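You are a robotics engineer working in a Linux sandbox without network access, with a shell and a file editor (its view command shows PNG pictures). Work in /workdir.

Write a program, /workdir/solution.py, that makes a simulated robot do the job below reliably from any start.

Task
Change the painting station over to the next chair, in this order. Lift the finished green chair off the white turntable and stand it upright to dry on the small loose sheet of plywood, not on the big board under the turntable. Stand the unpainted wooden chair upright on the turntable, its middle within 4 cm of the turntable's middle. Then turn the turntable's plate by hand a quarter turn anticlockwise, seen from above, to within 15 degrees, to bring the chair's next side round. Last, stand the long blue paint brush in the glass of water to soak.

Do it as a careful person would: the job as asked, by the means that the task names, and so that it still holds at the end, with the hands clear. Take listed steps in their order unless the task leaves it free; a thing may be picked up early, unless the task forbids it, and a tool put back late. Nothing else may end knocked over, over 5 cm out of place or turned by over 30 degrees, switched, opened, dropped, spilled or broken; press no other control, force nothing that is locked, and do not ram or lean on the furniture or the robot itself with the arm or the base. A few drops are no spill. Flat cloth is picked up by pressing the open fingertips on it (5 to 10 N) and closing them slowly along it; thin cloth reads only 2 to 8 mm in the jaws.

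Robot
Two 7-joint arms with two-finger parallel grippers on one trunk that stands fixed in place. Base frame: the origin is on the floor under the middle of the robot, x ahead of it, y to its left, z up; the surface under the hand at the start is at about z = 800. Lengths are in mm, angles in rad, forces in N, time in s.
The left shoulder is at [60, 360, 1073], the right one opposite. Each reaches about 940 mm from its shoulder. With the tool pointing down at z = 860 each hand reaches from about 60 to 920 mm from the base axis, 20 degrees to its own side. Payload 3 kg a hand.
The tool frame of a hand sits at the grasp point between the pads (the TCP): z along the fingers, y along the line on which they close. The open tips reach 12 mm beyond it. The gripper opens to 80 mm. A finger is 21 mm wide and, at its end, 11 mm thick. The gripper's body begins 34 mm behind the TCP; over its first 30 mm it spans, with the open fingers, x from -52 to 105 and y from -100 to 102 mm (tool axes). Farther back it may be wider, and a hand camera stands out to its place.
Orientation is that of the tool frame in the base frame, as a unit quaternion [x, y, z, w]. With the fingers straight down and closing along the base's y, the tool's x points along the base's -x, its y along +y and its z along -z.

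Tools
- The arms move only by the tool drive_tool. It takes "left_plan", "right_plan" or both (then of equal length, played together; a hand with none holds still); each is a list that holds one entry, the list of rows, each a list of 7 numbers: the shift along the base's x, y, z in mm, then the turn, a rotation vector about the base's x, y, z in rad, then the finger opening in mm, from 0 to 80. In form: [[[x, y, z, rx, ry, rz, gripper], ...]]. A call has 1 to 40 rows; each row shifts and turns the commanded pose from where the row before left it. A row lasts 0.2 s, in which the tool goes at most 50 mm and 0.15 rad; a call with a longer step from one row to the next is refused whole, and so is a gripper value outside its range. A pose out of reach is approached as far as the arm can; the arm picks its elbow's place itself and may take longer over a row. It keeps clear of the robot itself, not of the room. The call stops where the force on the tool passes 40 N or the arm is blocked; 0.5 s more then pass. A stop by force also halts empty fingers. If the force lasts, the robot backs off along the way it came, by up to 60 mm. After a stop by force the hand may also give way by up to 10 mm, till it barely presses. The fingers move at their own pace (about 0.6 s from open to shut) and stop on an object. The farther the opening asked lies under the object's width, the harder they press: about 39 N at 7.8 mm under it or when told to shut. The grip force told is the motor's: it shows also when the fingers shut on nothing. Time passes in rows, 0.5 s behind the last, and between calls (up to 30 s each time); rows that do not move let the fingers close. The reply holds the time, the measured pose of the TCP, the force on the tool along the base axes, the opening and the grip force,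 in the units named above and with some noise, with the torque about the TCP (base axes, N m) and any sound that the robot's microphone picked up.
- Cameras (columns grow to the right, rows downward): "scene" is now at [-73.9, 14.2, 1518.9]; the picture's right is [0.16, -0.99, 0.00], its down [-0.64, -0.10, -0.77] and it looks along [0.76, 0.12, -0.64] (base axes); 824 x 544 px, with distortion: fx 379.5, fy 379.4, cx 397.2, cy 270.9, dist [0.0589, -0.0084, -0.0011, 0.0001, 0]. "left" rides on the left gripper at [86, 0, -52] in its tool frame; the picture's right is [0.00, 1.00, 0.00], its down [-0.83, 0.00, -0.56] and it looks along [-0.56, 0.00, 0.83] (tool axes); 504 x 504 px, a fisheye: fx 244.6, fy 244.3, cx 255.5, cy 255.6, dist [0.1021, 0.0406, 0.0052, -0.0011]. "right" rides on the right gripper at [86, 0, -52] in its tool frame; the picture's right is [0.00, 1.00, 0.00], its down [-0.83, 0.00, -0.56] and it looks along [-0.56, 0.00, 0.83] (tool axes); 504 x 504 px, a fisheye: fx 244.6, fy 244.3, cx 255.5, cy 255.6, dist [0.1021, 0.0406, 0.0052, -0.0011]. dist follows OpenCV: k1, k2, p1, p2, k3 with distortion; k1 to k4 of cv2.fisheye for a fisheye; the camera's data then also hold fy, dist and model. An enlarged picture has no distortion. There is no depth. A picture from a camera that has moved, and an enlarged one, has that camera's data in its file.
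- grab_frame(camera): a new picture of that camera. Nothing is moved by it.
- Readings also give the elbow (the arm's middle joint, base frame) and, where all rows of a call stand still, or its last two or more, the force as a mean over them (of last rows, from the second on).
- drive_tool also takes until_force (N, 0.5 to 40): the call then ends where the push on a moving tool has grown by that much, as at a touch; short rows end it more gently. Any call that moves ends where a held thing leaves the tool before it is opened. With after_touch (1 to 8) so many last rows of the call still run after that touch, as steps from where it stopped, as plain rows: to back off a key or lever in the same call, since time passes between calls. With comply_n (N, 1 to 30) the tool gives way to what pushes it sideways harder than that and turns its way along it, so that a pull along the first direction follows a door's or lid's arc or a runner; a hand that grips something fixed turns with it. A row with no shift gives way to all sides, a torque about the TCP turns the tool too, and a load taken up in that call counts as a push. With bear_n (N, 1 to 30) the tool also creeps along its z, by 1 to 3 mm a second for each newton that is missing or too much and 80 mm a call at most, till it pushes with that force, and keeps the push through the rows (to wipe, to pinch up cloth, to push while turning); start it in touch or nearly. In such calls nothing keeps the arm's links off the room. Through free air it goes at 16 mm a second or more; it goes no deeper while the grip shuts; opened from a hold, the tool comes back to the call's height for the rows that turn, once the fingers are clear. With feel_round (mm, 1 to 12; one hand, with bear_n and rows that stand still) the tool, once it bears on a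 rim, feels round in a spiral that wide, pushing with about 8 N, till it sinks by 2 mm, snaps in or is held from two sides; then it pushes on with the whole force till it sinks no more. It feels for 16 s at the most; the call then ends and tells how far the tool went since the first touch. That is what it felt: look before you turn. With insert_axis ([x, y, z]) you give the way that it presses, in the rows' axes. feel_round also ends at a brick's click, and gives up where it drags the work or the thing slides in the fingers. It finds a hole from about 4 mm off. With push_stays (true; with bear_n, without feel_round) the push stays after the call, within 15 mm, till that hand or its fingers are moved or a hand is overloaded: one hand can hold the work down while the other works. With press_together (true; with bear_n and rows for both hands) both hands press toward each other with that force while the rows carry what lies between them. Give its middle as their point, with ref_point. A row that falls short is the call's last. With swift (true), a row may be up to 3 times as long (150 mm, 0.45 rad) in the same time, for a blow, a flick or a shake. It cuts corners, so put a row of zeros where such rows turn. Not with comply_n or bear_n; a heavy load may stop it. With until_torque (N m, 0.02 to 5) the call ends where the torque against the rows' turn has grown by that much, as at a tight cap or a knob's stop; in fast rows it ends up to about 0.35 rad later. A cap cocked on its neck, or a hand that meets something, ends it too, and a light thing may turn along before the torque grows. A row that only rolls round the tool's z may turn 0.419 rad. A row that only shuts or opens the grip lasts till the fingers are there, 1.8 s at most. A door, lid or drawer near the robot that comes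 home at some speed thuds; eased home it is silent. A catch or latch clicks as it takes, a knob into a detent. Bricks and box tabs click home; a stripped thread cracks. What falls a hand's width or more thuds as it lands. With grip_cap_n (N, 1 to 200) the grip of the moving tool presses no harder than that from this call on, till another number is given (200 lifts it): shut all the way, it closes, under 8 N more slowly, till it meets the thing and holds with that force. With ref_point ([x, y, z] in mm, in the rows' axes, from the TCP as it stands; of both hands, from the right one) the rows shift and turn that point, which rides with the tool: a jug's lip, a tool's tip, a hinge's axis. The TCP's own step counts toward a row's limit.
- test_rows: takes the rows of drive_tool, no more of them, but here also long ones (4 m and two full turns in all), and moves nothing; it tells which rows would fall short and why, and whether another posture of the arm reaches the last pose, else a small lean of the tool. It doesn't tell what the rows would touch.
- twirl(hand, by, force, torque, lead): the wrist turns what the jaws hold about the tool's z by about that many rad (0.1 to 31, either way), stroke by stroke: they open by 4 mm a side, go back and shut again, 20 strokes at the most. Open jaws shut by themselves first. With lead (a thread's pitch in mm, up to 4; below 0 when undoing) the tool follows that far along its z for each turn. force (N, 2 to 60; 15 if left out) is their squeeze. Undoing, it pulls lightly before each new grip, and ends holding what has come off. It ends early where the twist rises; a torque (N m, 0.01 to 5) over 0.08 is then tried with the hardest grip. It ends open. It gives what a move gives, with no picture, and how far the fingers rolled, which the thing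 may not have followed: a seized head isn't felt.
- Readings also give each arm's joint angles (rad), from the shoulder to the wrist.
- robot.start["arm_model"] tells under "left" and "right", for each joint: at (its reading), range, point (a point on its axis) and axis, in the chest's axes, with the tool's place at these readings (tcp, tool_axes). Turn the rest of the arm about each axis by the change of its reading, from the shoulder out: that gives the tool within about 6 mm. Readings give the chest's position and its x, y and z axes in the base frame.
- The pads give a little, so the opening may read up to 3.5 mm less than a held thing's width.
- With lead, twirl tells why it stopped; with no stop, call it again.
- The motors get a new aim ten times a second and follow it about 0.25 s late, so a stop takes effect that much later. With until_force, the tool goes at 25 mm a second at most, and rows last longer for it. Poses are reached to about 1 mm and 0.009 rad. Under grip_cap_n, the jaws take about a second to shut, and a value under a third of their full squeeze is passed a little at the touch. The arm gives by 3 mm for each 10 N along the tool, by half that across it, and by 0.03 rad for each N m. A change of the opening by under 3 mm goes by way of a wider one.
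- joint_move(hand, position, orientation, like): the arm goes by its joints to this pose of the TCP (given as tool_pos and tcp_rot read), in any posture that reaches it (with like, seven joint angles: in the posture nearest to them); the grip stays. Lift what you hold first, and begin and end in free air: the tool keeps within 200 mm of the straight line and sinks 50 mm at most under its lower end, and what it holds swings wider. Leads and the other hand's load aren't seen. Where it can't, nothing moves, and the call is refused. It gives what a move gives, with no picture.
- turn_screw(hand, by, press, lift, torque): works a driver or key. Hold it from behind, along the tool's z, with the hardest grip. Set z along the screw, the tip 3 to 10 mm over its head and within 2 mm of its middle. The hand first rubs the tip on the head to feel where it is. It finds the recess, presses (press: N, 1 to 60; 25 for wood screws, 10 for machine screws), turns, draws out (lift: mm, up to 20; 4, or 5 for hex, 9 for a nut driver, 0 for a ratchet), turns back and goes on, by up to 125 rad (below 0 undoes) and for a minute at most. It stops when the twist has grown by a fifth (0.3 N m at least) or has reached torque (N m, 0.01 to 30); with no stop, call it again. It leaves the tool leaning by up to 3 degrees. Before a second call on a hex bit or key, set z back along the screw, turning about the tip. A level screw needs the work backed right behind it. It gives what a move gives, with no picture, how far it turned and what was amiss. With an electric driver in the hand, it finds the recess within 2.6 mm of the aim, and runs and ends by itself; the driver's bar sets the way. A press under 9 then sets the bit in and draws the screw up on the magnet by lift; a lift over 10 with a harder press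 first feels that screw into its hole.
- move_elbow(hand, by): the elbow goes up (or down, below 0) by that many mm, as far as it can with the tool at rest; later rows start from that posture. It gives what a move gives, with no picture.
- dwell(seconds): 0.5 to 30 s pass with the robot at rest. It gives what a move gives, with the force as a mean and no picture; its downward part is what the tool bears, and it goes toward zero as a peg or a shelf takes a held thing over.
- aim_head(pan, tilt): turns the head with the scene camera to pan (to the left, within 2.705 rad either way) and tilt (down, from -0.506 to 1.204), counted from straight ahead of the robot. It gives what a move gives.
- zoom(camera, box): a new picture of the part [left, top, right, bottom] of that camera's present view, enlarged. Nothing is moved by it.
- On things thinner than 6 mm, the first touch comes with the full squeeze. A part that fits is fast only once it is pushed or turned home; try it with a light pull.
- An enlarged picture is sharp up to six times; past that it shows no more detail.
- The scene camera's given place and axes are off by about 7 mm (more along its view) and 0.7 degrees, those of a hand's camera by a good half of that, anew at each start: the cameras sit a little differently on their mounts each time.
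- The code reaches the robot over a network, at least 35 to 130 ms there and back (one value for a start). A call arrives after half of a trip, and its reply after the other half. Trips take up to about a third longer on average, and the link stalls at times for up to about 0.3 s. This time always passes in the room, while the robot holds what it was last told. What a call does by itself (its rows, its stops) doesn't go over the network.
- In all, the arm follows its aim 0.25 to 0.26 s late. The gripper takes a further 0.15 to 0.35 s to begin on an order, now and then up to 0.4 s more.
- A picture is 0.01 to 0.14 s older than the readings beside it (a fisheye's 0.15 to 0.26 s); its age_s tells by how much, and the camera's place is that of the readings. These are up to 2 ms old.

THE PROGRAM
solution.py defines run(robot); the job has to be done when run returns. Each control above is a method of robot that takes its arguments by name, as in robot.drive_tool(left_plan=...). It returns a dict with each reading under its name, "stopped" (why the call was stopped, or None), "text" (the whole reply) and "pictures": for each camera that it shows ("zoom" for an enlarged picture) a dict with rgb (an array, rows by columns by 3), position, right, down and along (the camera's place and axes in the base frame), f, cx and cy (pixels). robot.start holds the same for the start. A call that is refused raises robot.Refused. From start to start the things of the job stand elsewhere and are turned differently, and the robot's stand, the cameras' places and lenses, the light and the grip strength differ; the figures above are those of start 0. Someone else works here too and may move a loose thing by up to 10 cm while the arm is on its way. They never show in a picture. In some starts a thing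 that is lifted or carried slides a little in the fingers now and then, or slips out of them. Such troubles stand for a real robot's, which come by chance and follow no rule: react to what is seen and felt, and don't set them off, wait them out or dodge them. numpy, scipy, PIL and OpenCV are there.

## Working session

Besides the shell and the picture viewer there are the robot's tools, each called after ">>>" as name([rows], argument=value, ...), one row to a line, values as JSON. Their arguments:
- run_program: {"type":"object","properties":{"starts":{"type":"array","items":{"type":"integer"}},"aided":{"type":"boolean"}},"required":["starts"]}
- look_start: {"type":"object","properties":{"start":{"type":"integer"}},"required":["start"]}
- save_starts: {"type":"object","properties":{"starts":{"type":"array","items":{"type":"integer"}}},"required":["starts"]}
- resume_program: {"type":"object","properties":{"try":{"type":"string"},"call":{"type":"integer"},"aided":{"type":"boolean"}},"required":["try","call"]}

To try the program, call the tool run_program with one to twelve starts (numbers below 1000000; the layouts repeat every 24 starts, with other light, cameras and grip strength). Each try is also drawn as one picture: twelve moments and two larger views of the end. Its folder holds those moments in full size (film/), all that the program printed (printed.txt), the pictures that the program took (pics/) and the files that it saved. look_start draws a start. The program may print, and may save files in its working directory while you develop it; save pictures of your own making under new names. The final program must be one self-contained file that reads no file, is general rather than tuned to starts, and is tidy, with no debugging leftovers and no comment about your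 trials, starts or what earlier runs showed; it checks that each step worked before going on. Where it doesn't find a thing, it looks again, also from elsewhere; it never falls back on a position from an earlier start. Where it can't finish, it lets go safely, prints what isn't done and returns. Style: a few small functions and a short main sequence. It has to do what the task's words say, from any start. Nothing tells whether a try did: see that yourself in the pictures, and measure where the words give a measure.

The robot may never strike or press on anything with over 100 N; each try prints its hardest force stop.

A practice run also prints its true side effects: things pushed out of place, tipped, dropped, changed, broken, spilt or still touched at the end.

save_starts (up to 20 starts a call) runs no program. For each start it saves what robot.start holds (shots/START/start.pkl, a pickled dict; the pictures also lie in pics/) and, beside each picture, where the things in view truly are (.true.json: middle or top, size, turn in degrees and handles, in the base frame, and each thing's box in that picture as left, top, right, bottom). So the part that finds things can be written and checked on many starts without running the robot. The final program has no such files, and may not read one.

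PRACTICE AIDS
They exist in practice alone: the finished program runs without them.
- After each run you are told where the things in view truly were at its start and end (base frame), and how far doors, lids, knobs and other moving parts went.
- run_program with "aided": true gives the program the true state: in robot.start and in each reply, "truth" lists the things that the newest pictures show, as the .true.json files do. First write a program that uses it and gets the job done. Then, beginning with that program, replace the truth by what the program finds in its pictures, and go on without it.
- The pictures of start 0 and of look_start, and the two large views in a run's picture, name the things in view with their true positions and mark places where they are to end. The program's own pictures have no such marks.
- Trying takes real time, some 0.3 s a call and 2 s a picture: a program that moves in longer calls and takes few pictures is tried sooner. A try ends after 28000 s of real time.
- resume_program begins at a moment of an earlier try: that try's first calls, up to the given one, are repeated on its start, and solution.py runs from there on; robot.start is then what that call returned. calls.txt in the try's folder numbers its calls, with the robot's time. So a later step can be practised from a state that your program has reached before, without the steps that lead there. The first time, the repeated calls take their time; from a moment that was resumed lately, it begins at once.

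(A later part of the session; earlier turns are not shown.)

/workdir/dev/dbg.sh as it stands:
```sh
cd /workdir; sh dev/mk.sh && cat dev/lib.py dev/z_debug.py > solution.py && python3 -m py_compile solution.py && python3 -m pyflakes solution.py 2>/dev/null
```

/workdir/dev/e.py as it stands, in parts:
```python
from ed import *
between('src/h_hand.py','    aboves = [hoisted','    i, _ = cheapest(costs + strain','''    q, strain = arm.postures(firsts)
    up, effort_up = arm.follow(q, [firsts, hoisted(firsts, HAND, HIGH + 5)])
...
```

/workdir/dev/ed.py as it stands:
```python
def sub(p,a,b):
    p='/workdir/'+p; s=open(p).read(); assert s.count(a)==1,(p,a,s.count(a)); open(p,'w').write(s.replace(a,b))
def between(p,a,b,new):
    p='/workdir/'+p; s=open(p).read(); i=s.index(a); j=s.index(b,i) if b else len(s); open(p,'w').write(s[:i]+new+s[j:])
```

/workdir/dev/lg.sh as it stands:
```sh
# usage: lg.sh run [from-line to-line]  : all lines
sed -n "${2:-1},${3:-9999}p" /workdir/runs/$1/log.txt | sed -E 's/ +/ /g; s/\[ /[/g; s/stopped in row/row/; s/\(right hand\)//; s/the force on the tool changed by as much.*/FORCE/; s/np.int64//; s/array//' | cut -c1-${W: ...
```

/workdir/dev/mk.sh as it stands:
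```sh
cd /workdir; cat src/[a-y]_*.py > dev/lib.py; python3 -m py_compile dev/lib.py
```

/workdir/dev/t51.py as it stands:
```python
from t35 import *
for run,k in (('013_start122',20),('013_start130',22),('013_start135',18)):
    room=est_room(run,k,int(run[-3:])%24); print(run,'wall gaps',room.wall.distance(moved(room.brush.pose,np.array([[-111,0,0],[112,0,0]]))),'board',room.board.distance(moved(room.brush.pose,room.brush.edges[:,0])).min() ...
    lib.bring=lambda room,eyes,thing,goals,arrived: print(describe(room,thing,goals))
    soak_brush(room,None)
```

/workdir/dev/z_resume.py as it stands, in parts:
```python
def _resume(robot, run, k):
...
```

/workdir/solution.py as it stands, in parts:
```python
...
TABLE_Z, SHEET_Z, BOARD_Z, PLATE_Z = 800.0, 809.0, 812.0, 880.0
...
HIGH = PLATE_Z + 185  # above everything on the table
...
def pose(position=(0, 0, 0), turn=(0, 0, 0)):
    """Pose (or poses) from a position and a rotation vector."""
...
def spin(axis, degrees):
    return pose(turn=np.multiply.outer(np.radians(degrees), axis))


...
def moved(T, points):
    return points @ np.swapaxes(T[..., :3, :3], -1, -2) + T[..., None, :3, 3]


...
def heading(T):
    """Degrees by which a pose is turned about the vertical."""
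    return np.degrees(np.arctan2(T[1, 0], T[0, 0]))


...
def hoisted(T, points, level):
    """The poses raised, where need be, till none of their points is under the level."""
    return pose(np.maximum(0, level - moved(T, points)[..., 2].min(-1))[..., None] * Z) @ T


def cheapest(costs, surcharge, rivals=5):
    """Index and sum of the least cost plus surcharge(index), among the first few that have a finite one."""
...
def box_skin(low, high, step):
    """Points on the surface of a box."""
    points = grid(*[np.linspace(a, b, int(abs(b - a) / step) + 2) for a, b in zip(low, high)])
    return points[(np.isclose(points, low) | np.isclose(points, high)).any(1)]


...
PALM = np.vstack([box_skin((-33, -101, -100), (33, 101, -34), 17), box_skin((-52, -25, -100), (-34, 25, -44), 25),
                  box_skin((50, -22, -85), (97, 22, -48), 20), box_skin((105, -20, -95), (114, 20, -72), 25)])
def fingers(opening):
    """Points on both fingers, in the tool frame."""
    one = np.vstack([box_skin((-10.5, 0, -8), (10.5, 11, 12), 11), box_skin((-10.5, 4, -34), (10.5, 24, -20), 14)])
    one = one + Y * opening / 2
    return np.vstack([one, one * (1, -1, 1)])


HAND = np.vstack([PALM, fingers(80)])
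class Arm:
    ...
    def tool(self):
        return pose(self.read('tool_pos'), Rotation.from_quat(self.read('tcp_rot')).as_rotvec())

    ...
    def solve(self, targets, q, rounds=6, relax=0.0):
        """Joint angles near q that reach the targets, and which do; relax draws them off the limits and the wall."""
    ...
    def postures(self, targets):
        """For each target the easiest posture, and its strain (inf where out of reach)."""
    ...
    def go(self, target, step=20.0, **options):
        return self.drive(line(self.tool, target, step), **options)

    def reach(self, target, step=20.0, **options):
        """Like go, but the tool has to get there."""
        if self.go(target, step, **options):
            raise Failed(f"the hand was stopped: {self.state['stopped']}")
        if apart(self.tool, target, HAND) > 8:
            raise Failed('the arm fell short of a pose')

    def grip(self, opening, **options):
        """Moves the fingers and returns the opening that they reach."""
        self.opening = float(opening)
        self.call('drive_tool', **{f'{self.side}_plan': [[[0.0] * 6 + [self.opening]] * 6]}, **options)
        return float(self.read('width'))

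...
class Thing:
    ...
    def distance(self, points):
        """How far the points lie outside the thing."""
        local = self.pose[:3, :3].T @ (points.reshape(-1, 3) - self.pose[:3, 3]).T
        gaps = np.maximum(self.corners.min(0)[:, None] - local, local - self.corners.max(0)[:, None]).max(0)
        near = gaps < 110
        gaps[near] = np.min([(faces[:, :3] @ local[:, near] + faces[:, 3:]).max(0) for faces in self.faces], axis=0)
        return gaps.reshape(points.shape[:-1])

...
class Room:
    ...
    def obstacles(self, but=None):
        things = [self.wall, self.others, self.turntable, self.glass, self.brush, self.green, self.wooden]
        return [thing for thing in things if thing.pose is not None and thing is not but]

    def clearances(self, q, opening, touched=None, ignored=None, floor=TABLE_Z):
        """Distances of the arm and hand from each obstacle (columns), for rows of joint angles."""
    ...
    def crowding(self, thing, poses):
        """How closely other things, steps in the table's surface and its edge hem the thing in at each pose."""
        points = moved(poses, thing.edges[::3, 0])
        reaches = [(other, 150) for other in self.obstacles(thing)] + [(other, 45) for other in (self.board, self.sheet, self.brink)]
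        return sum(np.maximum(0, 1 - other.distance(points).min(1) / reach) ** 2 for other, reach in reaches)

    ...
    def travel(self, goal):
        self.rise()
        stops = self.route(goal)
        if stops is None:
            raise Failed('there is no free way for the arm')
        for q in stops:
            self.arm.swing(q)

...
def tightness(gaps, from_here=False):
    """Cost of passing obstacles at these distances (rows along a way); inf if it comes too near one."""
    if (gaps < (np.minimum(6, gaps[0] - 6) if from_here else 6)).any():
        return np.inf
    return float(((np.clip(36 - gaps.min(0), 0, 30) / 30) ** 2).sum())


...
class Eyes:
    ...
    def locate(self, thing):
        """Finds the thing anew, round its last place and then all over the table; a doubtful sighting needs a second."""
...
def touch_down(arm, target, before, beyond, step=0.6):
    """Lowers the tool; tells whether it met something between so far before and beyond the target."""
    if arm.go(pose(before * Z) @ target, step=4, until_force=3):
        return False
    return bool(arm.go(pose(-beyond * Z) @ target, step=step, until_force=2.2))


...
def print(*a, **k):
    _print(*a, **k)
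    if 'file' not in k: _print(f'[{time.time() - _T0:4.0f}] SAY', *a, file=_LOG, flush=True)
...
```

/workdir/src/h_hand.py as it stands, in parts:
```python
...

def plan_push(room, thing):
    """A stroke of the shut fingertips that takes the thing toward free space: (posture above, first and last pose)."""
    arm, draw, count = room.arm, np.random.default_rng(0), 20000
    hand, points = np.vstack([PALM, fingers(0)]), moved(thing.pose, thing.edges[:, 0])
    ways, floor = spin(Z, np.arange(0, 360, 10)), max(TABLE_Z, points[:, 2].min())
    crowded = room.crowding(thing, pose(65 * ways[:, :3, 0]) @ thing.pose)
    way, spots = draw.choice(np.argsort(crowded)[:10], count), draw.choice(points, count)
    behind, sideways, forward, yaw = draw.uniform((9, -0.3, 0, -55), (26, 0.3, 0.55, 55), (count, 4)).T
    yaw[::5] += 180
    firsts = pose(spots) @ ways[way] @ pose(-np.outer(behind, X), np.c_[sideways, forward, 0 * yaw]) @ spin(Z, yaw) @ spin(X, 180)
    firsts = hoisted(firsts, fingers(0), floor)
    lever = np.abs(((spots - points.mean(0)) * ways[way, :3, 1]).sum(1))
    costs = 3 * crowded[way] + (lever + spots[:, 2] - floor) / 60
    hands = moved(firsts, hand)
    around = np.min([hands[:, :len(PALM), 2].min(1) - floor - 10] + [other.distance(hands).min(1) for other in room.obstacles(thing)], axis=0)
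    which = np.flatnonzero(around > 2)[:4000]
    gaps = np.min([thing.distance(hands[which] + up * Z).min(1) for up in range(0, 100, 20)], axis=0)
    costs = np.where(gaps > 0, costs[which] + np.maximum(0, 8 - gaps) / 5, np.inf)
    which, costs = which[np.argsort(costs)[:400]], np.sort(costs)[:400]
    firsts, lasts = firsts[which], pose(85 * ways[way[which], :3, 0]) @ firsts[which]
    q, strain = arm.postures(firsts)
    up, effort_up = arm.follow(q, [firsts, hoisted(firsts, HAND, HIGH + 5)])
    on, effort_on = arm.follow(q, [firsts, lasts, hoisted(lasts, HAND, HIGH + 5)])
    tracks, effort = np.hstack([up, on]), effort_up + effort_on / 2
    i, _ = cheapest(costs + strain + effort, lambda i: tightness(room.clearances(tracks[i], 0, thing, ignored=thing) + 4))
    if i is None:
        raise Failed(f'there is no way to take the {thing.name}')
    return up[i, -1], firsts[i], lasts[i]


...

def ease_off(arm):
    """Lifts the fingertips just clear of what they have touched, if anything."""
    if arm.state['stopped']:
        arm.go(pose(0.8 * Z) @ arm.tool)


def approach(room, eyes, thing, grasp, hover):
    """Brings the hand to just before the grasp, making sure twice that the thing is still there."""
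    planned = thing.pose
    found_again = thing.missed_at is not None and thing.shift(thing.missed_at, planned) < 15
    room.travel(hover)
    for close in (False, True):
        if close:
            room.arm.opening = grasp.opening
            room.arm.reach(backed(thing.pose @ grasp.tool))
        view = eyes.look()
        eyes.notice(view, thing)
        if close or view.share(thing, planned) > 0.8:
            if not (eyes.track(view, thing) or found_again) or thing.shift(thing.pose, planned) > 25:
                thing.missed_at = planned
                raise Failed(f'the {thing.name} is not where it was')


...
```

```bash
cd /workdir; cut -c1-200 $(ls -d runs/*_start122 | tail -1)/log.txt | head -60
```

```text
[  58]   #1 joint r t 248.9 [ 672.3 -407.2 1112.5] F [-0.7 -0.9  0.5] w 80.2   
[  60]   #2 joint r t 250.9 [ 595.4 -431.2 1105.8] F [0.2 0.2 0.1] w 80.2   
[  61]   #3 joint r t 252.8 [ 507.3 -450.8 1098.9] F [-1.  0. -1.] w 80.2   
[  62]   #4 joint r t 254.7 [ 413.  -462.1 1089.4] F [ 0.9 -0.8  0.4] w 80.2   
[  64]   #5 drive r t 257.3 [ 413.2 -462.1 1089.3] F [-0.1  0.4  0.6] w 0.0   
[  65]   #6 drive r t 260.2 [ 412.7 -462.3  883.2] F [ 0.5  0.9 -1. ] w 0.0   
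[  68]   #7 drive r t 263.5 [ 415.  -462.2  829.8] F [ 0.1 -0.1  0.5] w 0.0 {'until_force': 3}  
[  70]   #8 drive r t 267.4 [ 414.4 -462.6  820.1] F [-0.7  0.1  0.1] w 0.0 {'until_force': 2.2} stopped in row 17 (right hand): the force on the tool changed by as much as was asked; the commanded po
[  71]   #9 drive r t 268.2 [ 414.3 -462.6  820.2] F [-0.8  0.  -0.1] w 0.0   
[  74]   #10 drive r t 273.1 [ 499.6 -461.9  822. ] F [-0.3  0.8  0.2] w 0.0 {'until_force': 5}  
[  76]   #11 drive r t 276.5 [ 492.6 -462.6  890.9] F [0.6 0.3 0.1] w 0.0 {'until_force': 5}  
[  76] push_clear ok
[  78]   #12 drive r t 278.4 [ 491.1 -462.5 1090.2] F [ 0.  -0.4 -1.2] w 0.0   
[  80]   #13 drive r t 280.9 [ 491.2 -462.3 1090.3] F [ 0.2 -0.8  0.2] w 79.8   
[  81]   #14 joint r t 282.7 [ 461.7 -278.2 1111.6] F [ 0.2 -0.2  0.1] w 79.8   
[  84] #16 VIEW 0 q [0.24, -0.13, 0.11, 2.1, -0.29, 1.69, 0.48]
[  84] search brush 150 0.92 [ 329.4 -444.4  803.6] yaw -11.7 tilt 0.0
[  85] track glass True 0.87 [ 292.1 -329.4  800. ] yaw 0.0 tilt 0.0
[ 107]   #17 joint r t 299.7 [ 458.9 -331.3 1109.9] F [-0.4  0.3  0.7] w 79.8   
[ 108]   #18 joint r t 301.6 [ 448.9 -381.9 1104.8] F [ 1.  -0.5 -0.3] w 79.8   
[ 110]   #19 joint r t 303.6 [ 434.7 -426.7 1097.8] F [ 0.4 -0.6  0.6] w 79.8   
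[ 111]   #20 joint r t 305.5 [ 416.7 -463.9 1088.2] F [-0.7  0.3 -1. ] w 79.8   
[ 112]   #21 drive r t 308.2 [ 416.7 -464.1 1088.1] F [-1.   0.  -0.9] w 0.2   
[ 114]   #22 drive r t 311.0 [ 416.2 -465.7  883.2] F [0.5 1.6 0.1] w 0.2   
[ 116]   #23 drive r t 314.3 [ 416.7 -462.2  830.9] F [-0.2 -0.7  0.2] w 0.2 {'until_force': 3}  
[ 119]   #24 drive r t 318.8 [ 416.6 -464.8  820.4] F [-0.8  0.2  0.3] w 0.2 {'until_force': 2.2} stopped in row 20 (right hand): the force on the tool changed by as much as was asked; the commanded p
[ 120]   #25 drive r t 319.6 [ 416.7 -463.9  821.2] F [0.5 0.3 0.3] w 0.2   
[ 123]   #26 drive r t 324.5 [ 502.3 -464.4  821. ] F [-0.4 -0.5  0. ] w 0.2 {'until_force': 5}  
[ 125]   #27 drive r t 327.8 [ 494.  -464.9  890.6] F [-1.5 -0.2 -0.8] w 0.2 {'until_force': 5}  
[ 125] push_clear ok
[ 126]   #28 drive r t 329.8 [ 492.4 -464.2 1087.6] F [-0.7 -0.6 -0.3] w 0.2   
[ 127]   #29 drive r t 332.1 [ 492.5 -464.2 1087.5] F [-0.1  0.7 -0.4] w 80.3   
[ 128]   #30 joint r t 333.7 [ 468.5 -356.6 1098.6] F [-0.5  1.1  0.2] w 80.3   
[ 129]   #31 joint r t 335.1 [ 426.7 -275.  1111.7] F [-0.4 -0.7  0.2] w 80.3   
[ 132] #33 VIEW 1 q [0.3, -0.46, 0.18, 2.46, -0.49, 1.36, -2.1]
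[ 133] search brush 150 0.78 [ 333.9 -440.9  803.6] yaw -11.0 tilt 0.0
[ 134]   #34 joint r t 339.1 [ 434.8 -348.4 1105.1] F [-0.4 -0.3 -0.2] w 80.3   
[ 135]   #35 joint r t 340.5 [ 429.7 -419.6 1100.4] F [-0.3 -0.1  0.3] w 80.3   
[ 138] #37 VIEW 2 q [-0.02, -0.34, -0.02, 2.32, -0.22, 1.51, -1.07]
[ 138] search brush 150 0.83 [ 332.6 -445.2  803.6] yaw -10.8 tilt 0.0
[ 139] track glass True 1.04 [ 293.3 -331.6  800. ] yaw 0.0 tilt 0.0
[ 156] PLAN brush to board (np.int64(61), 6, array([60.,  0.,  9.]), 'z', [0.0, 0.0, -1.0])
[ 167]   #38 joint r t 362.1 [ 416.5 -433.2 1094.3] F [ 0.1 -0.3  0.8] w 80.3   
[ 168]   #39 joint r t 363.8 [ 404.  -444.9 1088.6] F [-0.3 -0.5  0.5] w 80.3   
[ 169]   #40 joint r t 365.5 [ 391.7 -456.1 1082. ] F [0.3 0.9 0.2] w 80.3   
[ 172] #42 VIEW 3 q [-0.14, -0.66, -0.13, 2.65, -0.08, 1.14, -3.16]
[ 172] track glass True 0.82 [ 294.1 -325.5  800. ] yaw 0.0 tilt 0.0
[ 173] track brush True 0.88 [ 333.8 -441.6  803.6] yaw -11.0 tilt 0.0
[ 175]   #43 drive r t 370.4 [ 391.9 -452.8  881.7] F [0.7 0.2 0.2] w 33.5   
[ 177] #45 VIEW 4 q [-0.11, -0.21, -0.19, 2.9, -0.08, 0.45, -3.17]
[ 177] track brush True 0.93 [ 332.6 -440.7  803.6] yaw -11.2 tilt 0.0
[ 180]   #46 drive r t 375.8 [ 392.1 -451.   821.1] F [-0.2  0.7 -0.3] w 33.5 {'until_force': 3}  
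[ 182]   #47 drive r t 380.1 [ 392.7 -453.1  812.1] F [ 0.5 -0.8  0.8] w 33.5 {'until_force': 2.2} stopped in row 18 (right hand): the force on the tool changed by as much as was asked; the commanded 
[ 183]   #48 drive r t 380.8 [ 392.7 -453.1  812.1] F [-0.5 -0.4 -0.2] w 33.5   
[ 185]   #49 drive r t 383.1 [ 392.7 -453.1  812. ] F [-0.5 -0.1 -0.2] w 6.4   
[ 185] pick ok
[ 189]   #50 drive r t 387.0 [ 392.1 -452.8  942.8] F [0.4 0.1 0.9] w 6.4   
[ 196]   #51 drive r t 394.9 [ 496.4 -375.9  942.8] F [0.7 0.3 0.2] w 6.4   
[ 198] #53 VIEW 5 q [-0.37, -0.13, 0.34, 2.58, 0.07, 0.68, -0.09]
[ 199]   #54 drive r t 397.1 [ 493.4 -375.4  942.5] F [0.  0.5 0.6] w 6.4   
```

```bash
cd /workdir; W=170 sh dev/lg.sh 024_start122 61 130 | grep -v joint
```

```text
[204] #55 drive r t 402.9 [493.5 -375.5 841.1] F [0.4 -0.8 0.1] w 6.4 {'until_force': 3} 
[209] #56 drive r t 408.7 [494.1 -375.2 812. ] F [-0.7 -0.2 0.4] w 6.4 {'until_force': 2.2} row 27 : FORCE
[211] #58 VIEW 6 q [-0.41, 0.25, 0.33, 2.6, -0.26, 0.3, 0.16]
[213] #59 drive r t 412.2 [494.4 -374. 812.2] F [-0.2 0.1 -0.3] w 34.4 
[214] #60 drive r t 414.2 [493. -374.7 882.4] F [0.8 -0.5 0.6] w 34.4 
[215] #61 drive r t 416.1 [492.3 -376. 1083.3] F [0.2 0.5 -1.1] w 34.4 
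[215] put ok
[217] #62 drive r t 418.6 [492.3 -375.9 1083.2] F [-0.9 0.3 -0.6] w 79.7 
[220] #65 VIEW 7 q [-0.07, -0.53, 0.03, 2.58, 0.02, 0.96, -0.05]
[221] search brush 150 0.91 [554.8 -375. 803.6] yaw -179.7 tilt 0.0
[223] PLAN brush to glass ((0), 6, ([-37., 0., 9.]), 'z', [0.0, 0.0, -1.0])
[231] #71 VIEW 8 q [0.06, -0.06, -0.09, 2.11, -0.0, 1.09, -3.17]
[232] track glass True 0.71 [295.3 -325.3 800. ] yaw 0.0 tilt 0.0
[232] track brush True 0.96 [555.8 -370.8 803.6] yaw -179.6 tilt 0.0
[234] #72 drive r t 436.5 [592.5 -370.4 881.6] F [0.7 -0.2 0.8] w 34.3 
[236] #74 VIEW 9 q [-0.05, 0.25, 0.03, 2.28, -0.02, 0.61, -3.15]
[237] track brush True 1.00 [553.2 -372.1 803.6] yaw -179.7 tilt 0.0
[239] #75 drive r t 442.0 [592.3 -371.7 821.5] F [0.5 -0.1 -0.8] w 34.3 {'until_force': 3} 
[241] #76 drive r t 446.3 [589.5 -371.5 812. ] F [0.7 0.5 0. ] w 34.5 {'until_force': 2.2} row 19 : FORCE
[242] #77 drive r t 447.0 [589.5 -371.5 812. ] F [-0.1 -0.7 -0.1] w 34.5 
[244] #78 drive r t 449.1 [589.4 -371.5 812. ] F [0.4 -0.6 0.8] w 5.2 
[244] pick ok
[247] #79 drive r t 453.0 [589.6 -372.8 956.2] F [0. 0.1 0.1] w 5.2 
[254] #80 drive r t 460.7 [370.3 -415.9 1089.3] F [-0.2 0. -0.3] w 5.5 
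[257] #82 VIEW 10 q [-0.04, 0.06, 0.1, 2.12, -0.35, 2.19, -0.28]
[257] track glass True 0.96 [291.7 -331.1 800. ] yaw 0.0 tilt 0.0
[259] #83 drive r t 464.6 [265. -341. 1089.4] F [0.3 -0.4 -0.3] w 5.5 
[264] #84 drive r t 470.5 [265.7 -341. 982.4] F [-0.2 0.2 0. ] w 5.1 {'until_force': 3} 
[270] #85 drive r t 475.6 [266.1 -341.5 956.9] F [0. 0.5 0. ] w 5.2 {'until_force': 2.2} row 23 : FORCE
[273] #87 VIEW 11 q [0.04, 0.05, 0.18, 2.53, -0.13, 1.82, -0.06]
[275] #88 drive r t 479.1 [266.1 -341.5 957. ] F [0. -0.4 1. ] w 33.8 
[276] #89 drive r t 481.1 [328.4 -317.2 978. ] F [0.8 0. 0.3] w 33.8 
[277] #90 drive r t 482.6 [328.3 -317.6 1108.2] F [-0.2 0.6 -0.5] w 33.8 
[277] put ok
[279] #91 drive r t 485.0 [328.5 -317.3 1108.5] F [-0.7 0.3 -0.5] w 79.9 
[283] #94 VIEW 12 q [-0.04, 0.05, 0.09, 1.95, 0.03, 1.98, 0.04]
[284] search brush 150 0.93 [256. -340.7 902.3] yaw 16.4 tilt 56.0
[285] track glass True 0.94 [285.9 -329.8 800. ] yaw 0.0 tilt 0.0
```

```bash
cd /workdir/dev; cat > e1.py <<'EOF'
from ed import *
between('src/h_hand.py', "def plan_push(room, thing):", "    q, strain = arm.postures(firsts)", '''def pushes(room, thing, count=20000):
    """The likeliest poses for the shut fingertips beside the thing, the ways to push it from them, and their costs."""
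    draw, points, ways = np.random.default_rng(0), moved(thing.pose, thing.edges[:, 0]), spin(Z, range(0, 360, 10))
    floor = max(TABLE_Z, points[:, 2].min())
    crowded = room.crowding(thing, pose(65 * ways[:, :3, 0]) @ thing.pose)
    way, spots = draw.choice(np.argsort(crowded)[:12], count), draw.choice(points, count)
    behind, sideways, forward, yaw = draw.uniform((12, -0.3, 0, -55), (28, 0.3, 0.55, 55), (count, 4)).T
    yaw[::5] += 180
    tools = pose(spots) @ ways[way] @ pose(-np.outer(behind, X), np.c_[sideways, forward, 0 * yaw])
    tools = hoisted(tools @ spin(Z, yaw) @ spin(X, 180), fingers(0), floor)
    lever = np.abs(((spots - points.mean(0)) * ways[way, :3, 1]).sum(1))
    costs = 3 * crowded[way] + (lever + spots[:, 2] - floor) / 60
    hands = moved(tools, np.vstack([PALM, fingers(0)]))
    around = [other.distance(hands).min(1) for other in room.obstacles(thing)]
    which = np.flatnonzero((np.min(around, axis=0) > 2) & (hands[:, :len(PALM), 2].min(1) > floor + 12))[:3000]
    hands = np.hstack([hands[which], moved(tools[which], box_skin((-10.5, -11, -8), (10.5, 11, 12), 4))])
    gaps = np.min([thing.distance(hands + up * Z).min(1) for up in range(0, 100, 20)], axis=0)
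    costs = np.where(gaps > 2, costs[which] + np.maximum(0, 9 - gaps) / 5, np.inf)
    which = which[np.argsort(costs)[:400]]
    return tools[which], ways[way[which], :3, 0], np.sort(costs)[:400]


def plan_push(room, thing):
    """A stroke of the shut fingertips that takes the thing toward free space: (posture above, first and last pose)."""
    arm, (firsts, ways, costs) = room.arm, pushes(room, thing)
    lasts = pose(85 * ways) @ firsts
''')
sub('src/h_hand.py', """    i, _ = cheapest(costs + strain + effort, lambda i: tightness(room.clearances(tracks[i], 0, thing, ignored=thing) + 4))
""", """    i, _ = cheapest(costs + strain + effort,
                    lambda i: tightness(room.clearances(tracks[i], 0, thing, ignored=thing) + 4))
""")
EOF
python e1.py; cd ..; tail -n 20 solution.py > /tmp/tail.py; head -3 /tmp/tail.py; tail -n 10 solution.py > /tmp/tail.py; sh dev/dbg.sh; cat dev/z_resume.py /tmp/tail.py >> solution.py; tail -n 22 solution.py; cd dev; OMP_NUM_THREADS=1 python t51.py
```

```text
    finally:
        _log('END')

        _run(_Spy(robot))
    finally:
        _log('END')

def _resume(robot, run, k):
    robot = _Spy(robot); room = Room(robot); eyes = Eyes(room)
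    d = pickle.load(open(f'/workdir/runs/{run}/view{k:02d}.pkl', 'rb'))
    for t in room.things + [room.wall]: t.pose = d['poses'][t.name]
    room.arm.wall = room.wall.pose; eyes.mount = d['mount']
    room.arm.opening = round(float(room.arm.read('width')))
    room.board.pose = room.others.pose = room.brink.pose = frame(room.turntable.pose[:3, 3], room.wall.pose[:3, 1], Z)
    return room, eyes
    return room, eyes
def run(robot):
    global plan_move
    room, eyes = _resume(robot, '015_start122', 16)
    real, n = plan_move, [0]
    def forced(*a):
        n[0] += 1
        return None if n[0] <= 2 else real(*a)
    plan_move = forced
    soak_brush(room, eyes)
013_start122 wall gaps [285.07 444.66] board 18.96958895365657
br>bo w6 35 t0 cl37 c1.4, br>gl w6 -37 t0 cl37 c0.7 16s
013_start130 wall gaps [101.78 105.14] board 110.92623651978903
PUSH [84. 15.] at [-7. 23. 10.] t7, br>gl w6 -30 t15 cl29 c1.3 15s
013_start135 wall gaps [65.14 45.  ] board 110.00541513082999
PUSH [29. 80.] at [  0. -21.  13.] t27, br>gl w6 -44 t15 cl11 c2.8 13s
```

>>> resume_program(try="runs/015_start122", call=92)

```text
start 122: the program ran to its end; ended at 501 s after 106 calls; force stops 0; side effects: none; picture: runs/025_start122/film.png
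truly, at the start (base frame, mm): finished model chair middle [963.0, -377.0, 965.0], turned -54.0 degrees; plywood sheet middle [378.0, 128.0, 804.0], turned 115.0 degrees; small wooden chair middle [693.0, -425.0, 885.0], turned 73.0 degrees; turntable top [924.0, -391.0, 880.0], turned -180.0 degrees; turntable plate middle [924.0, -391.0, 872.0], turned to 0.0 degrees (shut 0.0, open 90.0); blue art brush middle [334.0, -444.0, 805.0], turned -10.0 degrees; rinsing glass middle [293.0, -330.0, 846.0], turned 142.0 degrees
truly, at the end (base frame, mm): finished model chair middle [372.0, 122.0, 894.0], turned -36.0 degrees; plywood sheet middle [378.0, 128.0, 804.0], turned 115.0 degrees; small wooden chair middle [920.0, -389.0, 965.0], turned -73.0 degrees; turntable top [924.0, -391.0, 880.0], turned -88.0 degrees; turntable plate middle [924.0, -391.0, 872.0], turned to 91.8 degrees (shut 0.0, open 90.0); blue art brush middle [275.0, -363.0, 900.0], turned 62.0 degrees; rinsing glass middle [293.0, -330.0, 846.0], turned 142.0 degrees
truly, parts that move: turntable plate turns from 0 (shut) to 90 (open) degrees: 0 at the start, 0 to 91.8 on the way, 91.8 at the end; teach arm fore link turns from 0 (shut) to 100 (open) degrees: 0 at the start, 0 to 0 on the way, 0 at the end; teach arm upper link turns from 0 (shut) to 60 (open) degrees: -0 at the start, -0 to -0 on the way, -0 at the end; teach arm hand turns from 0 (shut) to 110 (open) degrees: 0 at the start, 0 to 0 on the way, 0 at the end; teach arm swivel turns from 0 (shut) to -45 (open) degrees: -0 at the start, -0 to -0 on the way, -0 at the end
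Trying again: the hand was stopped: stopped in row 15 (right hand): the held thing left the tool; the commanded pose is now the measured one
```

```bash
cd /workdir; W=150 sh dev/lg.sh $(basename $(ls -d runs/*_start122 | tail -1)) 1 50 | grep -v joint
```

```text
[21] #3 drive r t 252.7 [366.3 -469. 1096.1] F [0.9 -0.2 0. ] w 0.2 
[22] #4 drive r t 255.4 [364.6 -469.3 887.6] F [0.1 0.7 1.2] w 0.2 
[24] #5 drive r t 258.8 [367.6 -469.3 832.5] F [0.1 0. -0.2] w 0.2 {'until_force': 3} 
[27] #6 drive r t 265.1 [368.1 -469.1 816.6] F [0.3 -0.7 0.5] w 0.2 {'until_force': 2.2} row 29 : FORCE
[28] #7 drive r t 265.9 [367.7 -469.9 816.6] F [0.5 -0.8 0.4] w 0.2 
[29] #8 drive r t 267.2 [374.4 -465.5 816.9] F [0.8 -0.6 0.1] w 0.2 {'until_force': 5} row 4 : FORCE
[31] #9 drive r t 270.5 [367.7 -471.1 886.9] F [0. 0.2 0.4] w 0.2 {'until_force': 5} 
[31] push_clear ok
[32] #10 drive r t 272.5 [366.3 -470.3 1097.3] F [-0.8 0.7 1.1] w 0.2 
[33] #11 drive r t 275.0 [366.3 -470.3 1097.3] F [0.5 0.2 0.1] w 79.4 
[38] #15 VIEW 0 q [0.44, -0.61, 0.14, 2.57, -0.47, 1.45, -2.04]
[39] search brush 150 0.84 [333.2 -440. 803.6] yaw -9.8 tilt 0.0
[39] track glass True 0.87 [295.5 -326. 800. ] yaw 0.0 tilt 0.0
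[60] #18 drive r t 297.8 [383.9 -468. 1088.8] F [0. 0.4 0. ] w 0.0 
[62] #19 drive r t 300.6 [384.1 -470. 886.1] F [0.4 0.2 -0.1] w 0.0 
[63] #20 drive r t 303.9 [384.4 -466.7 832.2] F [0.5 0.6 0.5] w 0.0 {'until_force': 3} 
[67] #21 drive r t 310.5 [383.8 -466.6 815.3] F [0.1 -0.7 0.7] w 0.0 {'until_force': 2.2} row 30 : FORCE
[67] #22 drive r t 311.2 [383.7 -466.6 816.4] F [0.5 0.3 0.3] w 0.0 
[69] #23 drive r t 312.5 [389.1 -463.3 815.7] F [-0.6 0.2 0.3] w 0.0 {'until_force': 5} row 3 : FORCE
[71] #24 drive r t 315.8 [382.1 -469.1 886.1] F [0.5 0.5 0.4] w 0.0 {'until_force': 5} 
[71] push_clear ok
[72] #25 drive r t 317.9 [380.6 -468.2 1088.3] F [0. 0. -0.4] w 0.0 
[73] #26 drive r t 320.4 [380.9 -468.2 1088.3] F [-0.4 -0.2 -0.7] w 80.2 
[78] #30 VIEW 1 q [0.45, -0.6, 0.12, 2.56, -0.48, 1.44, -2.03]
[79] search brush 150 0.79 [330.6 -438. 803.6] yaw -5.7 tilt 0.0
[79] track glass True 0.88 [295.2 -324.8 800. ] yaw 0.0 tilt 0.0
[93] PLAN brush to board ((65), 6, ([53. , 0. , 11.3]), 'z', [-0.26, 0.03, -0.97])
[105] #34 VIEW 2 q [-0.09, -0.46, -0.12, 2.46, -0.08, 1.4, -3.21]
[105] track glass True 0.93 [294.6 -328. 800. ] yaw 0.0 tilt 0.0
[105] track brush True 0.94 [333.3 -438.8 803.6] yaw -5.9 tilt 0.0
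[107] #35 drive r t 348.3 [404.4 -446.5 882.4] F [-0.1 0. -0.3] w 33.4 
[110] #37 VIEW 3 q [-0.06, -0.08, -0.17, 2.69, -0.07, 0.79, -3.22]
[110] track brush True 0.88 [331.4 -438.3 803.6] yaw -5.7 tilt 0.0
[112] #38 drive r t 353.9 [383.1 -442.6 822.3] F [-0.4 -1. 0.2] w 33.4 {'until_force': 3} 
[115] #39 drive r t 357.6 [385.3 -443. 814.5] F [-0.4 0.3 0.2] w 33.4 {'until_force': 2.2} row 16 : FORCE
[115] #40 drive r t 358.4 [385. -444.2 814.5] F [0.7 0.3 0.2] w 33.4 
[117] #41 drive r t 360.7 [385. -444.1 814.5] F [1.1 -0.2 0.7] w 6.7 
[117] pick ok
[121] #42 drive r t 364.5 [384.7 -443.5 945.7] F [0.4 -0.2 0.3] w 6.7 
[127] #43 drive r t 371.0 [575. -47.6 944.6] F [0.9 0.1 -0.4] w 6.7 
```

```bash
cd /workdir; sed -n '1,2p;90,96p;154,160p' runs/024_start122/calls.txt; sh dev/dbg.sh; cat dev/z_resume.py >> solution.py; cat >> solution.py <<'EOF'
def run(robot):
    room, eyes = _resume(robot, '024_start122', 8)
    arm, brush = room.arm, room.brush
    eyes.locate(brush)
    sign = 1
    for tilt, yaw, lift in ((0, 0, 0.8), (0, 0, 2), (25, 0, 2), (25, 0, 0.8), (12, 0, 2), (12, 90, 2), (25, 90, 2), (0, 45, 2)):
        way = sign * np.sign(brush.pose[1, 1]) * brush.pose[:3, 1]; sign = -sign
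        spot = moved(brush.pose, np.array([[10.0, 0, 0]]))[0]
        options = np.array([hoisted(pose(spot * (1, 1, 0) + 790 * Z) @ spin(Z, np.degrees(np.arctan2(way[1], way[0]))) @ pose(-24 * X, (0, np.radians(tilt), 0)) @ spin(Z, yaw + f) @ spin(X, 180), fingers(0), TABLE_Z) for f in (0, 180)])
        q, s = arm.postures(hoisted(options, HAND, HIGH + 5)); first = options[s.argmin()]
        room.travel(q[s.argmin()]); arm.grip(0); arm.reach(pose(70 * Z) @ first)
        touch_down(arm, first, 16, 2); z0 = arm.tool[2, 3]; arm.go(pose(lift * Z) @ arm.tool)
        start, before = arm.tool, brush.pose
        stop = arm.go(pose(50 * way) @ start, step=4, until_force=5)
        went, z1 = (arm.tool - start)[:3, 3] @ way, arm.tool[2, 3]
        arm.go(pose(70 * Z - 8 * way) @ arm.tool, step=6)
        eyes.locate(brush)
        print(tilt, yaw, lift, 'touch', z0, 'raised', start[2, 3], z1, 'went', round(went), bool(stop), 'brush went', round((brush.pose - before)[:3, 3] @ way), 'turned', round(heading(np.linalg.solve(before, brush.pose))))
EOF
```

```text
1 1.3 s dwell
2 1.3 s grab_frame
90 233.9 s joint_move
91 235.0 s dwell
92 235.0 s grab_frame
93 248.9 s joint_move
94 250.9 s joint_move
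95 252.8 s joint_move
96 254.7 s joint_move
154 418.6 s drive_tool
155 420.3 s joint_move
156 421.4 s dwell
157 421.5 s grab_frame
158 426.2 s joint_move
159 428.2 s joint_move
160 430.0 s joint_move
```

>>> resume_program(try="runs/024_start122", call=157)

```text
start 122: the program ran to its end; ended at 697 s after 117 calls; force stops 1, the hardest at 40 N; side effects: none; picture: runs/026_start122/film.png
truly, at the start (base frame, mm): finished model chair middle [963.0, -377.0, 965.0], turned -54.0 degrees; plywood sheet middle [378.0, 128.0, 804.0], turned 115.0 degrees; small wooden chair middle [693.0, -425.0, 885.0], turned 73.0 degrees; turntable top [924.0, -391.0, 880.0], turned -180.0 degrees; turntable plate middle [924.0, -391.0, 872.0], turned to 0.0 degrees (shut 0.0, open 90.0); blue art brush middle [334.0, -444.0, 805.0], turned -10.0 degrees; rinsing glass middle [293.0, -330.0, 846.0], turned 142.0 degrees
truly, at the end (base frame, mm): finished model chair middle [372.0, 122.0, 894.0], turned -36.0 degrees; plywood sheet middle [378.0, 128.0, 804.0], turned 115.0 degrees; small wooden chair middle [920.0, -389.0, 965.0], turned -73.0 degrees; turntable top [924.0, -391.0, 880.0], turned -88.0 degrees; turntable plate middle [924.0, -391.0, 872.0], turned to 91.8 degrees (shut 0.0, open 90.0); blue art brush middle [546.0, -405.0, 804.0], turned 168.0 degrees; rinsing glass middle [293.0, -330.0, 846.0], turned 142.0 degrees
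truly, parts that move: turntable plate turns from 0 (shut) to 90 (open) degrees: 0 at the start, 0 to 91.8 on the way, 91.8 at the end
0 0 0.8 touch 812.0 raised 812.7 812.5 went 49 False brush went 41 turned 0
0 0 2 touch 812.2 raised 814.1 813.7 went 50 False brush went 42 turned 2
25 0 2 touch 815.2 raised 816.9 817.3 went 49 False brush went 35 turned -6
25 0 0.8 touch 815.4 raised 816.3 816.7 went 50 False brush went 33 turned 7
12 0 2 touch 814.1 raised 815.9 815.9 went 50 False brush went 39 turned -4
12 90 2 touch 813.9 raised 815.8 815.4 went 50 False brush went 41 turned 2
25 90 2 touch 815.4 raised 817.4 817.7 went 26 True brush went 16 turned -1
0 45 2 touch 812.2 raised 814.1 813.2 went 49 False brush went 43 turned -13
```

```bash
cd /workdir/dev; cat > e1.py <<'EOF'
from ed import *
between('src/h_hand.py', "def ease_off(arm):", "def approach(", "")
sub('src/h_hand.py', """        ease_off(arm)
        width""", """        if arm.state['stopped']:
            arm.go(pose(0.8 * Z) @ arm.tool)
        width""")
sub('src/h_hand.py', """    ease_off(arm)
    start = arm.tool
""", """    arm.go(pose(2 * Z) @ arm.tool)
    start = arm.tool
""")
sub('src/h_hand.py', "    costs = 3 * crowded[way] + (lever + spots[:, 2] - floor) / 60\n", """    wedging = (forward ** 2 + sideways ** 2) * (4 + 8 * np.abs(np.sin(np.radians(yaw))))
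    costs = 3 * crowded[way] + (lever + spots[:, 2] - floor) / 60 + wedging
""")
sub('src/h_hand.py', "np.random.default_rng(0), moved(thing.pose", "np.random.default_rng(), moved(thing.pose")
EOF
python e1.py; cd ..; sh dev/dbg.sh; cat dev/z_resume.py >> solution.py; tail -n 9 /tmp/tail.py >> solution.py; tail -n 11 solution.py | head -4; cd dev; OMP_NUM_THREADS=1 python t51.py
```

```text
    room.board.pose = room.others.pose = room.brink.pose = frame(room.turntable.pose[:3, 3], room.wall.pose[:3, 1], Z)
    return room, eyes
def run(robot):
    global plan_move
013_start122 wall gaps [285.07 444.66] board 18.96958895365657
br>bo w6 35 t0 cl37 c1.4, br>gl w6 -37 t0 cl37 c0.7 13s
013_start130 wall gaps [101.78 105.14] board 110.92623651978903
PUSH [80. 29.] at [-37.  24.   9.] t0, br>gl w6 -30 t15 cl29 c1.3 13s
013_start135 wall gaps [65.14 45.  ] board 110.00541513082999
PUSH [-15.  84.] at [  7. -17.  13.] t25, br>gl w6 -44 t15 cl14 c3.4 12s
```

>>> resume_program(try="runs/015_start122", call=92)

```text
start 122: the program ran to its end; ended at 529 s after 115 calls; force stops 0; side effects: none; picture: runs/027_start122/film.png
truly, at the start (base frame, mm): finished model chair middle [963.0, -377.0, 965.0], turned -54.0 degrees; plywood sheet middle [378.0, 128.0, 804.0], turned 115.0 degrees; small wooden chair middle [693.0, -425.0, 885.0], turned 73.0 degrees; turntable top [924.0, -391.0, 880.0], turned -180.0 degrees; turntable plate middle [924.0, -391.0, 872.0], turned to 0.0 degrees (shut 0.0, open 90.0); blue art brush middle [334.0, -444.0, 805.0], turned -10.0 degrees; rinsing glass middle [293.0, -330.0, 846.0], turned 142.0 degrees
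truly, at the end (base frame, mm): finished model chair middle [372.0, 122.0, 894.0], turned -36.0 degrees; plywood sheet middle [378.0, 128.0, 804.0], turned 115.0 degrees; small wooden chair middle [920.0, -389.0, 965.0], turned -73.0 degrees; turntable top [924.0, -391.0, 880.0], turned -88.0 degrees; turntable plate middle [924.0, -391.0, 872.0], turned to 91.8 degrees (shut 0.0, open 90.0); blue art brush middle [255.0, -326.0, 901.0], turned -3.0 degrees; rinsing glass middle [293.0, -330.0, 846.0], turned 142.0 degrees
truly, parts that move: turntable plate turns from 0 (shut) to 90 (open) degrees: 0 at the start, 0 to 91.8 on the way, 91.8 at the end
Trying again: the hand was stopped: stopped in row 30 (right hand): the held thing left the tool; the commanded pose is now the measured one
Trying again: the hand was stopped: stopped in row 13 (right hand): the held thing left the tool; the commanded pose is now the measured one
```

```bash
cd /workdir; W=150 sh dev/lg.sh $(basename $(ls -d runs/*_start122 | tail -1)) 1 44 | grep -v joint
```

```text
[28] #8 drive r t 262.6 [377.9 -471.4 1087. ] F [0.1 0.2 -0.5] w 0.0 
[29] #9 drive r t 265.4 [376.2 -470.8 883.6] F [0.5 0.5 0.7] w 0.0 
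[32] #10 drive r t 268.7 [378.9 -471.2 829. ] F [-0.7 0.8 1.3] w 0.0 {'until_force': 3} 
[35] #11 drive r t 274.8 [379.1 -470.5 813.4] F [-0.3 0.3 -0.9] w 0.0 {'until_force': 2.2} row 28 : FORCE
[35] #12 drive r t 275.6 [379.1 -471.7 814.6] F [0.1 0.2 -0.4] w 0.0 
[39] #13 drive r t 280.5 [450.8 -429.3 815.2] F [-0.7 1.5 0.2] w 0.0 {'until_force': 5} 
[41] #14 drive r t 283.8 [444.8 -434.7 884.6] F [0.6 0.3 -0.5] w 0.0 {'until_force': 5} 
[41] push_clear ok
[42] #15 drive r t 285.8 [443.4 -434. 1089.4] F [0.6 -1.2 -0.8] w 0.0 
[44] #16 drive r t 288.3 [443.3 -434. 1089.2] F [0.1 0.4 -0.8] w 79.5 
[47] #19 VIEW 0 q [-0.08, -0.72, 0.2, 2.67, -0.0, 1.18, 1.64]
[48] search brush 150 0.92 [332.6 -431.9 803.6] yaw 7.6 tilt 0.0
[48] track glass True 0.93 [291.5 -326.7 800. ] yaw 0.0 tilt 0.0
[74] #25 drive r t 316.9 [400. -401.6 1089.7] F [-0.6 -0.2 0. ] w 0.1 
[76] #26 drive r t 319.7 [400. -402.8 886. ] F [-0.3 -0.5 0.2] w 0.1 
[78] #27 drive r t 323.0 [401. -399.7 832.7] F [0.2 -0.5 -0.1] w 0.1 {'until_force': 3} 
[82] #28 drive r t 329.4 [399.9 -402.9 815.6] F [-0.8 -0.2 0.5] w 0.1 {'until_force': 2.2} row 29 : FORCE
[82] #29 drive r t 330.2 [400.2 -403. 817.3] F [1. 0.4 0.8] w 0.1 
[86] #30 drive r t 335.1 [466.5 -458. 817.3] F [-0.3 0.8 0.1] w 0.1 {'until_force': 5} 
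[88] #31 drive r t 338.4 [460.5 -452.2 886.3] F [0.2 -0.2 0.1] w 0.1 {'until_force': 5} 
[88] push_clear ok
[89] #32 drive r t 340.4 [459.2 -452.3 1089.9] F [0.3 0.1 0.4] w 0.1 
[91] #33 drive r t 342.9 [459.1 -451.6 1090.3] F [0.3 -0.3 0.1] w 79.8 
[94] #36 VIEW 1 q [0.26, -0.53, 0.17, 2.52, -0.5, 1.34, -2.14]
[94] search brush 150 0.76 [339.9 -433.3 803.6] yaw -13.4 tilt 0.0
[99] #40 VIEW 2 q [-0.04, -0.79, -0.1, 2.71, -0.21, 1.28, -1.1]
[100] search brush 150 0.98 [340.2 -436.6 803.6] yaw -12.7 tilt 0.0
[101] track glass True 1.10 [294.5 -331. 800. ] yaw 0.0 tilt 0.0
```

```bash
cd /workdir/dev; cat > e1.py <<'EOF'
from ed import *
sub('src/h_hand.py', """    crowded = room.crowding(thing, pose(65 * ways[:, :3, 0]) @ thing.pose)
    way, spots = draw.choice(np.argsort(crowded)[:12], count), draw.choice(points, count)
""", """    lengthwise = np.ptp(points @ ways[:, :3, 0].T, axis=0)
    way_costs = 3 * room.crowding(thing, pose(65 * ways[:, :3, 0]) @ thing.pose) + lengthwise / 150
    way, spots = draw.choice(np.argsort(way_costs)[:12], count), draw.choice(points, count)
""")
sub('src/h_hand.py', "    costs = 3 * crowded[way] +", "    costs = way_costs[way] +")
EOF
python e1.py; cd ..; sh dev/dbg.sh; cd dev; export OMP_NUM_THREADS=1; python t9.py "range(0,24,2)" > /tmp/a & python t9.py "range(1,24,2)" > /tmp/b; wait; sort -n /tmp/a /tmp/b; python t51.py
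```

```text
0 gr>pl w67 63 t30 cl19 c3.1 2s | wo>tu w67 128 t66 cl18 c2.8 6s | br>gl w6 -37 t0 cl38 c0.7 2s
1 gr>pl w8 140 t31 cl11 c1.4 4s | wo>tu w67 63 t60 cl17 c2.4 3s | br>bo w6 73 t15 cl11 c4.3, br>gl w6 -37 t0 cl37 c0.5 17s
2 gr>pl w8 140 t31 cl11 c1.5 4s | wo>tu w8 140 t31 cl11 c1.1 3s | br>bo w6 60 t0 cl14 c4.7, br>gl w6 -37 t0 cl37 c0.7 16s
3 gr>pl w8 140 t31 cl11 c1.4 3s | wo>tu w8 128 t75 cl19 c0.9 2s | br>bo w6 53 t15 cl28 c4.8, br>gl w6 -37 t0 cl32 c1.1 28s
4 gr>pl w8 136 t46 cl7 c1.7 4s | wo>tu w8 140 t31 cl11 c1.1 4s | br>gl w6 -37 t0 cl38 c0.6 3s
5 gr>pl w67 136 t54 cl7 c3.1 6s | wo>tu w8 140 t31 cl11 c2.4 2s | br>bo w6 5 t0 cl15 c3.7, br>gl w6 -37 t0 cl32 c0.9 23s
6 gr>pl w67 129 t84 cl18 c3.2 4s | wo>tu w67 128 t66 cl18 c1.4 3s | br>gl w6 -30 t15 cl31 c1.8 3s
7 gr>pl w67 136 t54 cl7 c2.7 5s | wo>tu w8 140 t31 cl11 c1.1 3s | br>gl w6 -30 t15 cl31 c2.2 4s
8 gr>pl w8 140 t31 cl11 c1.9 4s | wo>tu w8 140 t31 cl11 c1.0 3s | br>gl w6 -20 t0 cl8 c3.5 4s
9 gr>pl w67 140 t21 cl11 c1.8 4s | wo>tu w8 140 t31 cl11 c1.1 3s | br>gl w6 -30 t15 cl23 c1.5 8s
10 gr>pl w8 128 t75 cl19 c1.3 6s | wo>tu w8 144 t17 cl9 c1.1 3s | br>gl w6 -30 t15 cl31 c1.5 3s
11 gr>pl w8 145 t9 cl12 c1.3 4s | wo>tu w8 145 t9 cl12 c0.9 3s | br>gl w6 -44 t15 cl31 c1.8 3s
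12 gr>pl w8 145 t9 cl12 c1.2 4s | wo>tu w8 140 t31 cl11 c1.8 3s | br>gl w6 -37 t0 cl21 c0.9 4s
13 gr>pl w67 63 t60 cl16 c3.2 3s | wo>tu w8 144 t17 cl9 c1.3 4s | br>bo w6 53 t15 cl16 c3.9, br>gl w6 -37 t0 cl37 c0.6 20s
14 gr>pl w8 140 t31 cl11 c1.3 4s | wo>tu w8 145 t9 cl12 c0.9 3s | br>gl w6 -37 t0 cl30 c0.6 2s
15 gr>pl w8 140 t31 cl11 c1.9 4s | wo>tu w8 140 t31 cl11 c1.1 2s | br>gl w6 -44 t15 cl9 c3.5 4s
16 gr>pl w67 141 t39 cl10 c2.1 4s | wo>tu w8 145 t9 cl12 c2.0 3s | br>gl w6 -37 t0 cl18 c3.6 4s
17 gr>pl w8 140 t31 cl11 c1.4 4s | wo>tu w8 144 t17 cl9 c1.1 2s | br>gl w6 -20 t0 cl20 c2.7 6s
18 gr>pl w8 140 t31 cl11 c1.8 4s | wo>tu w8 127 t90 cl23 c2.0 3s | br>gl w6 -55 t30 cl20 c4.7 3s
19 gr>pl w8 140 t31 cl11 c2.6 3s | wo>tu w67 63 t45 cl18 c2.5 4s | br>gl w6 -37 t0 cl20 c1.1 3s
20 gr>pl w67 141 t39 cl10 c2.1 4s | wo>tu w8 140 t31 cl11 c1.2 4s | br>gl w6 -30 t15 cl31 c1.5 4s
21 gr>pl w67 141 t39 cl10 c1.9 4s | wo>tu w67 141 t39 cl10 c1.6 5s | br>gl w6 -37 t0 cl38 c0.6 3s
22 gr>pl w8 140 t31 cl11 c1.4 4s | wo>tu w8 140 t31 cl11 c1.0 2s | br>bo w6 28 t15 cl28 c6.4, br>gl w6 -20 t0 cl7 c2.5 33s
23 gr>pl w67 63 t60 cl17 c2.6 6s | wo>tu w67 63 t45 cl18 c2.3 2s | br>gl w6 -30 t15 cl16 c2.1 3s
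013_start122 wall gaps [285.07 444.66] board 18.96958895365657
br>bo w6 35 t0 cl37 c1.4, br>gl w6 -37 t0 cl37 c0.7 13s
013_start130 wall gaps [101.78 105.14] board 110.92623651978903
PUSH [84. 15.] at [-63.  23.   9.] t4, br>gl w6 -30 t15 cl29 c1.3 15s
013_start135 wall gaps [65.14 45.  ] board 110.00541513082999
PUSH [ 0. 85.] at [ -9. -19.  13.] t24, br>gl w6 -44 t15 cl14 c3.0 12s
```

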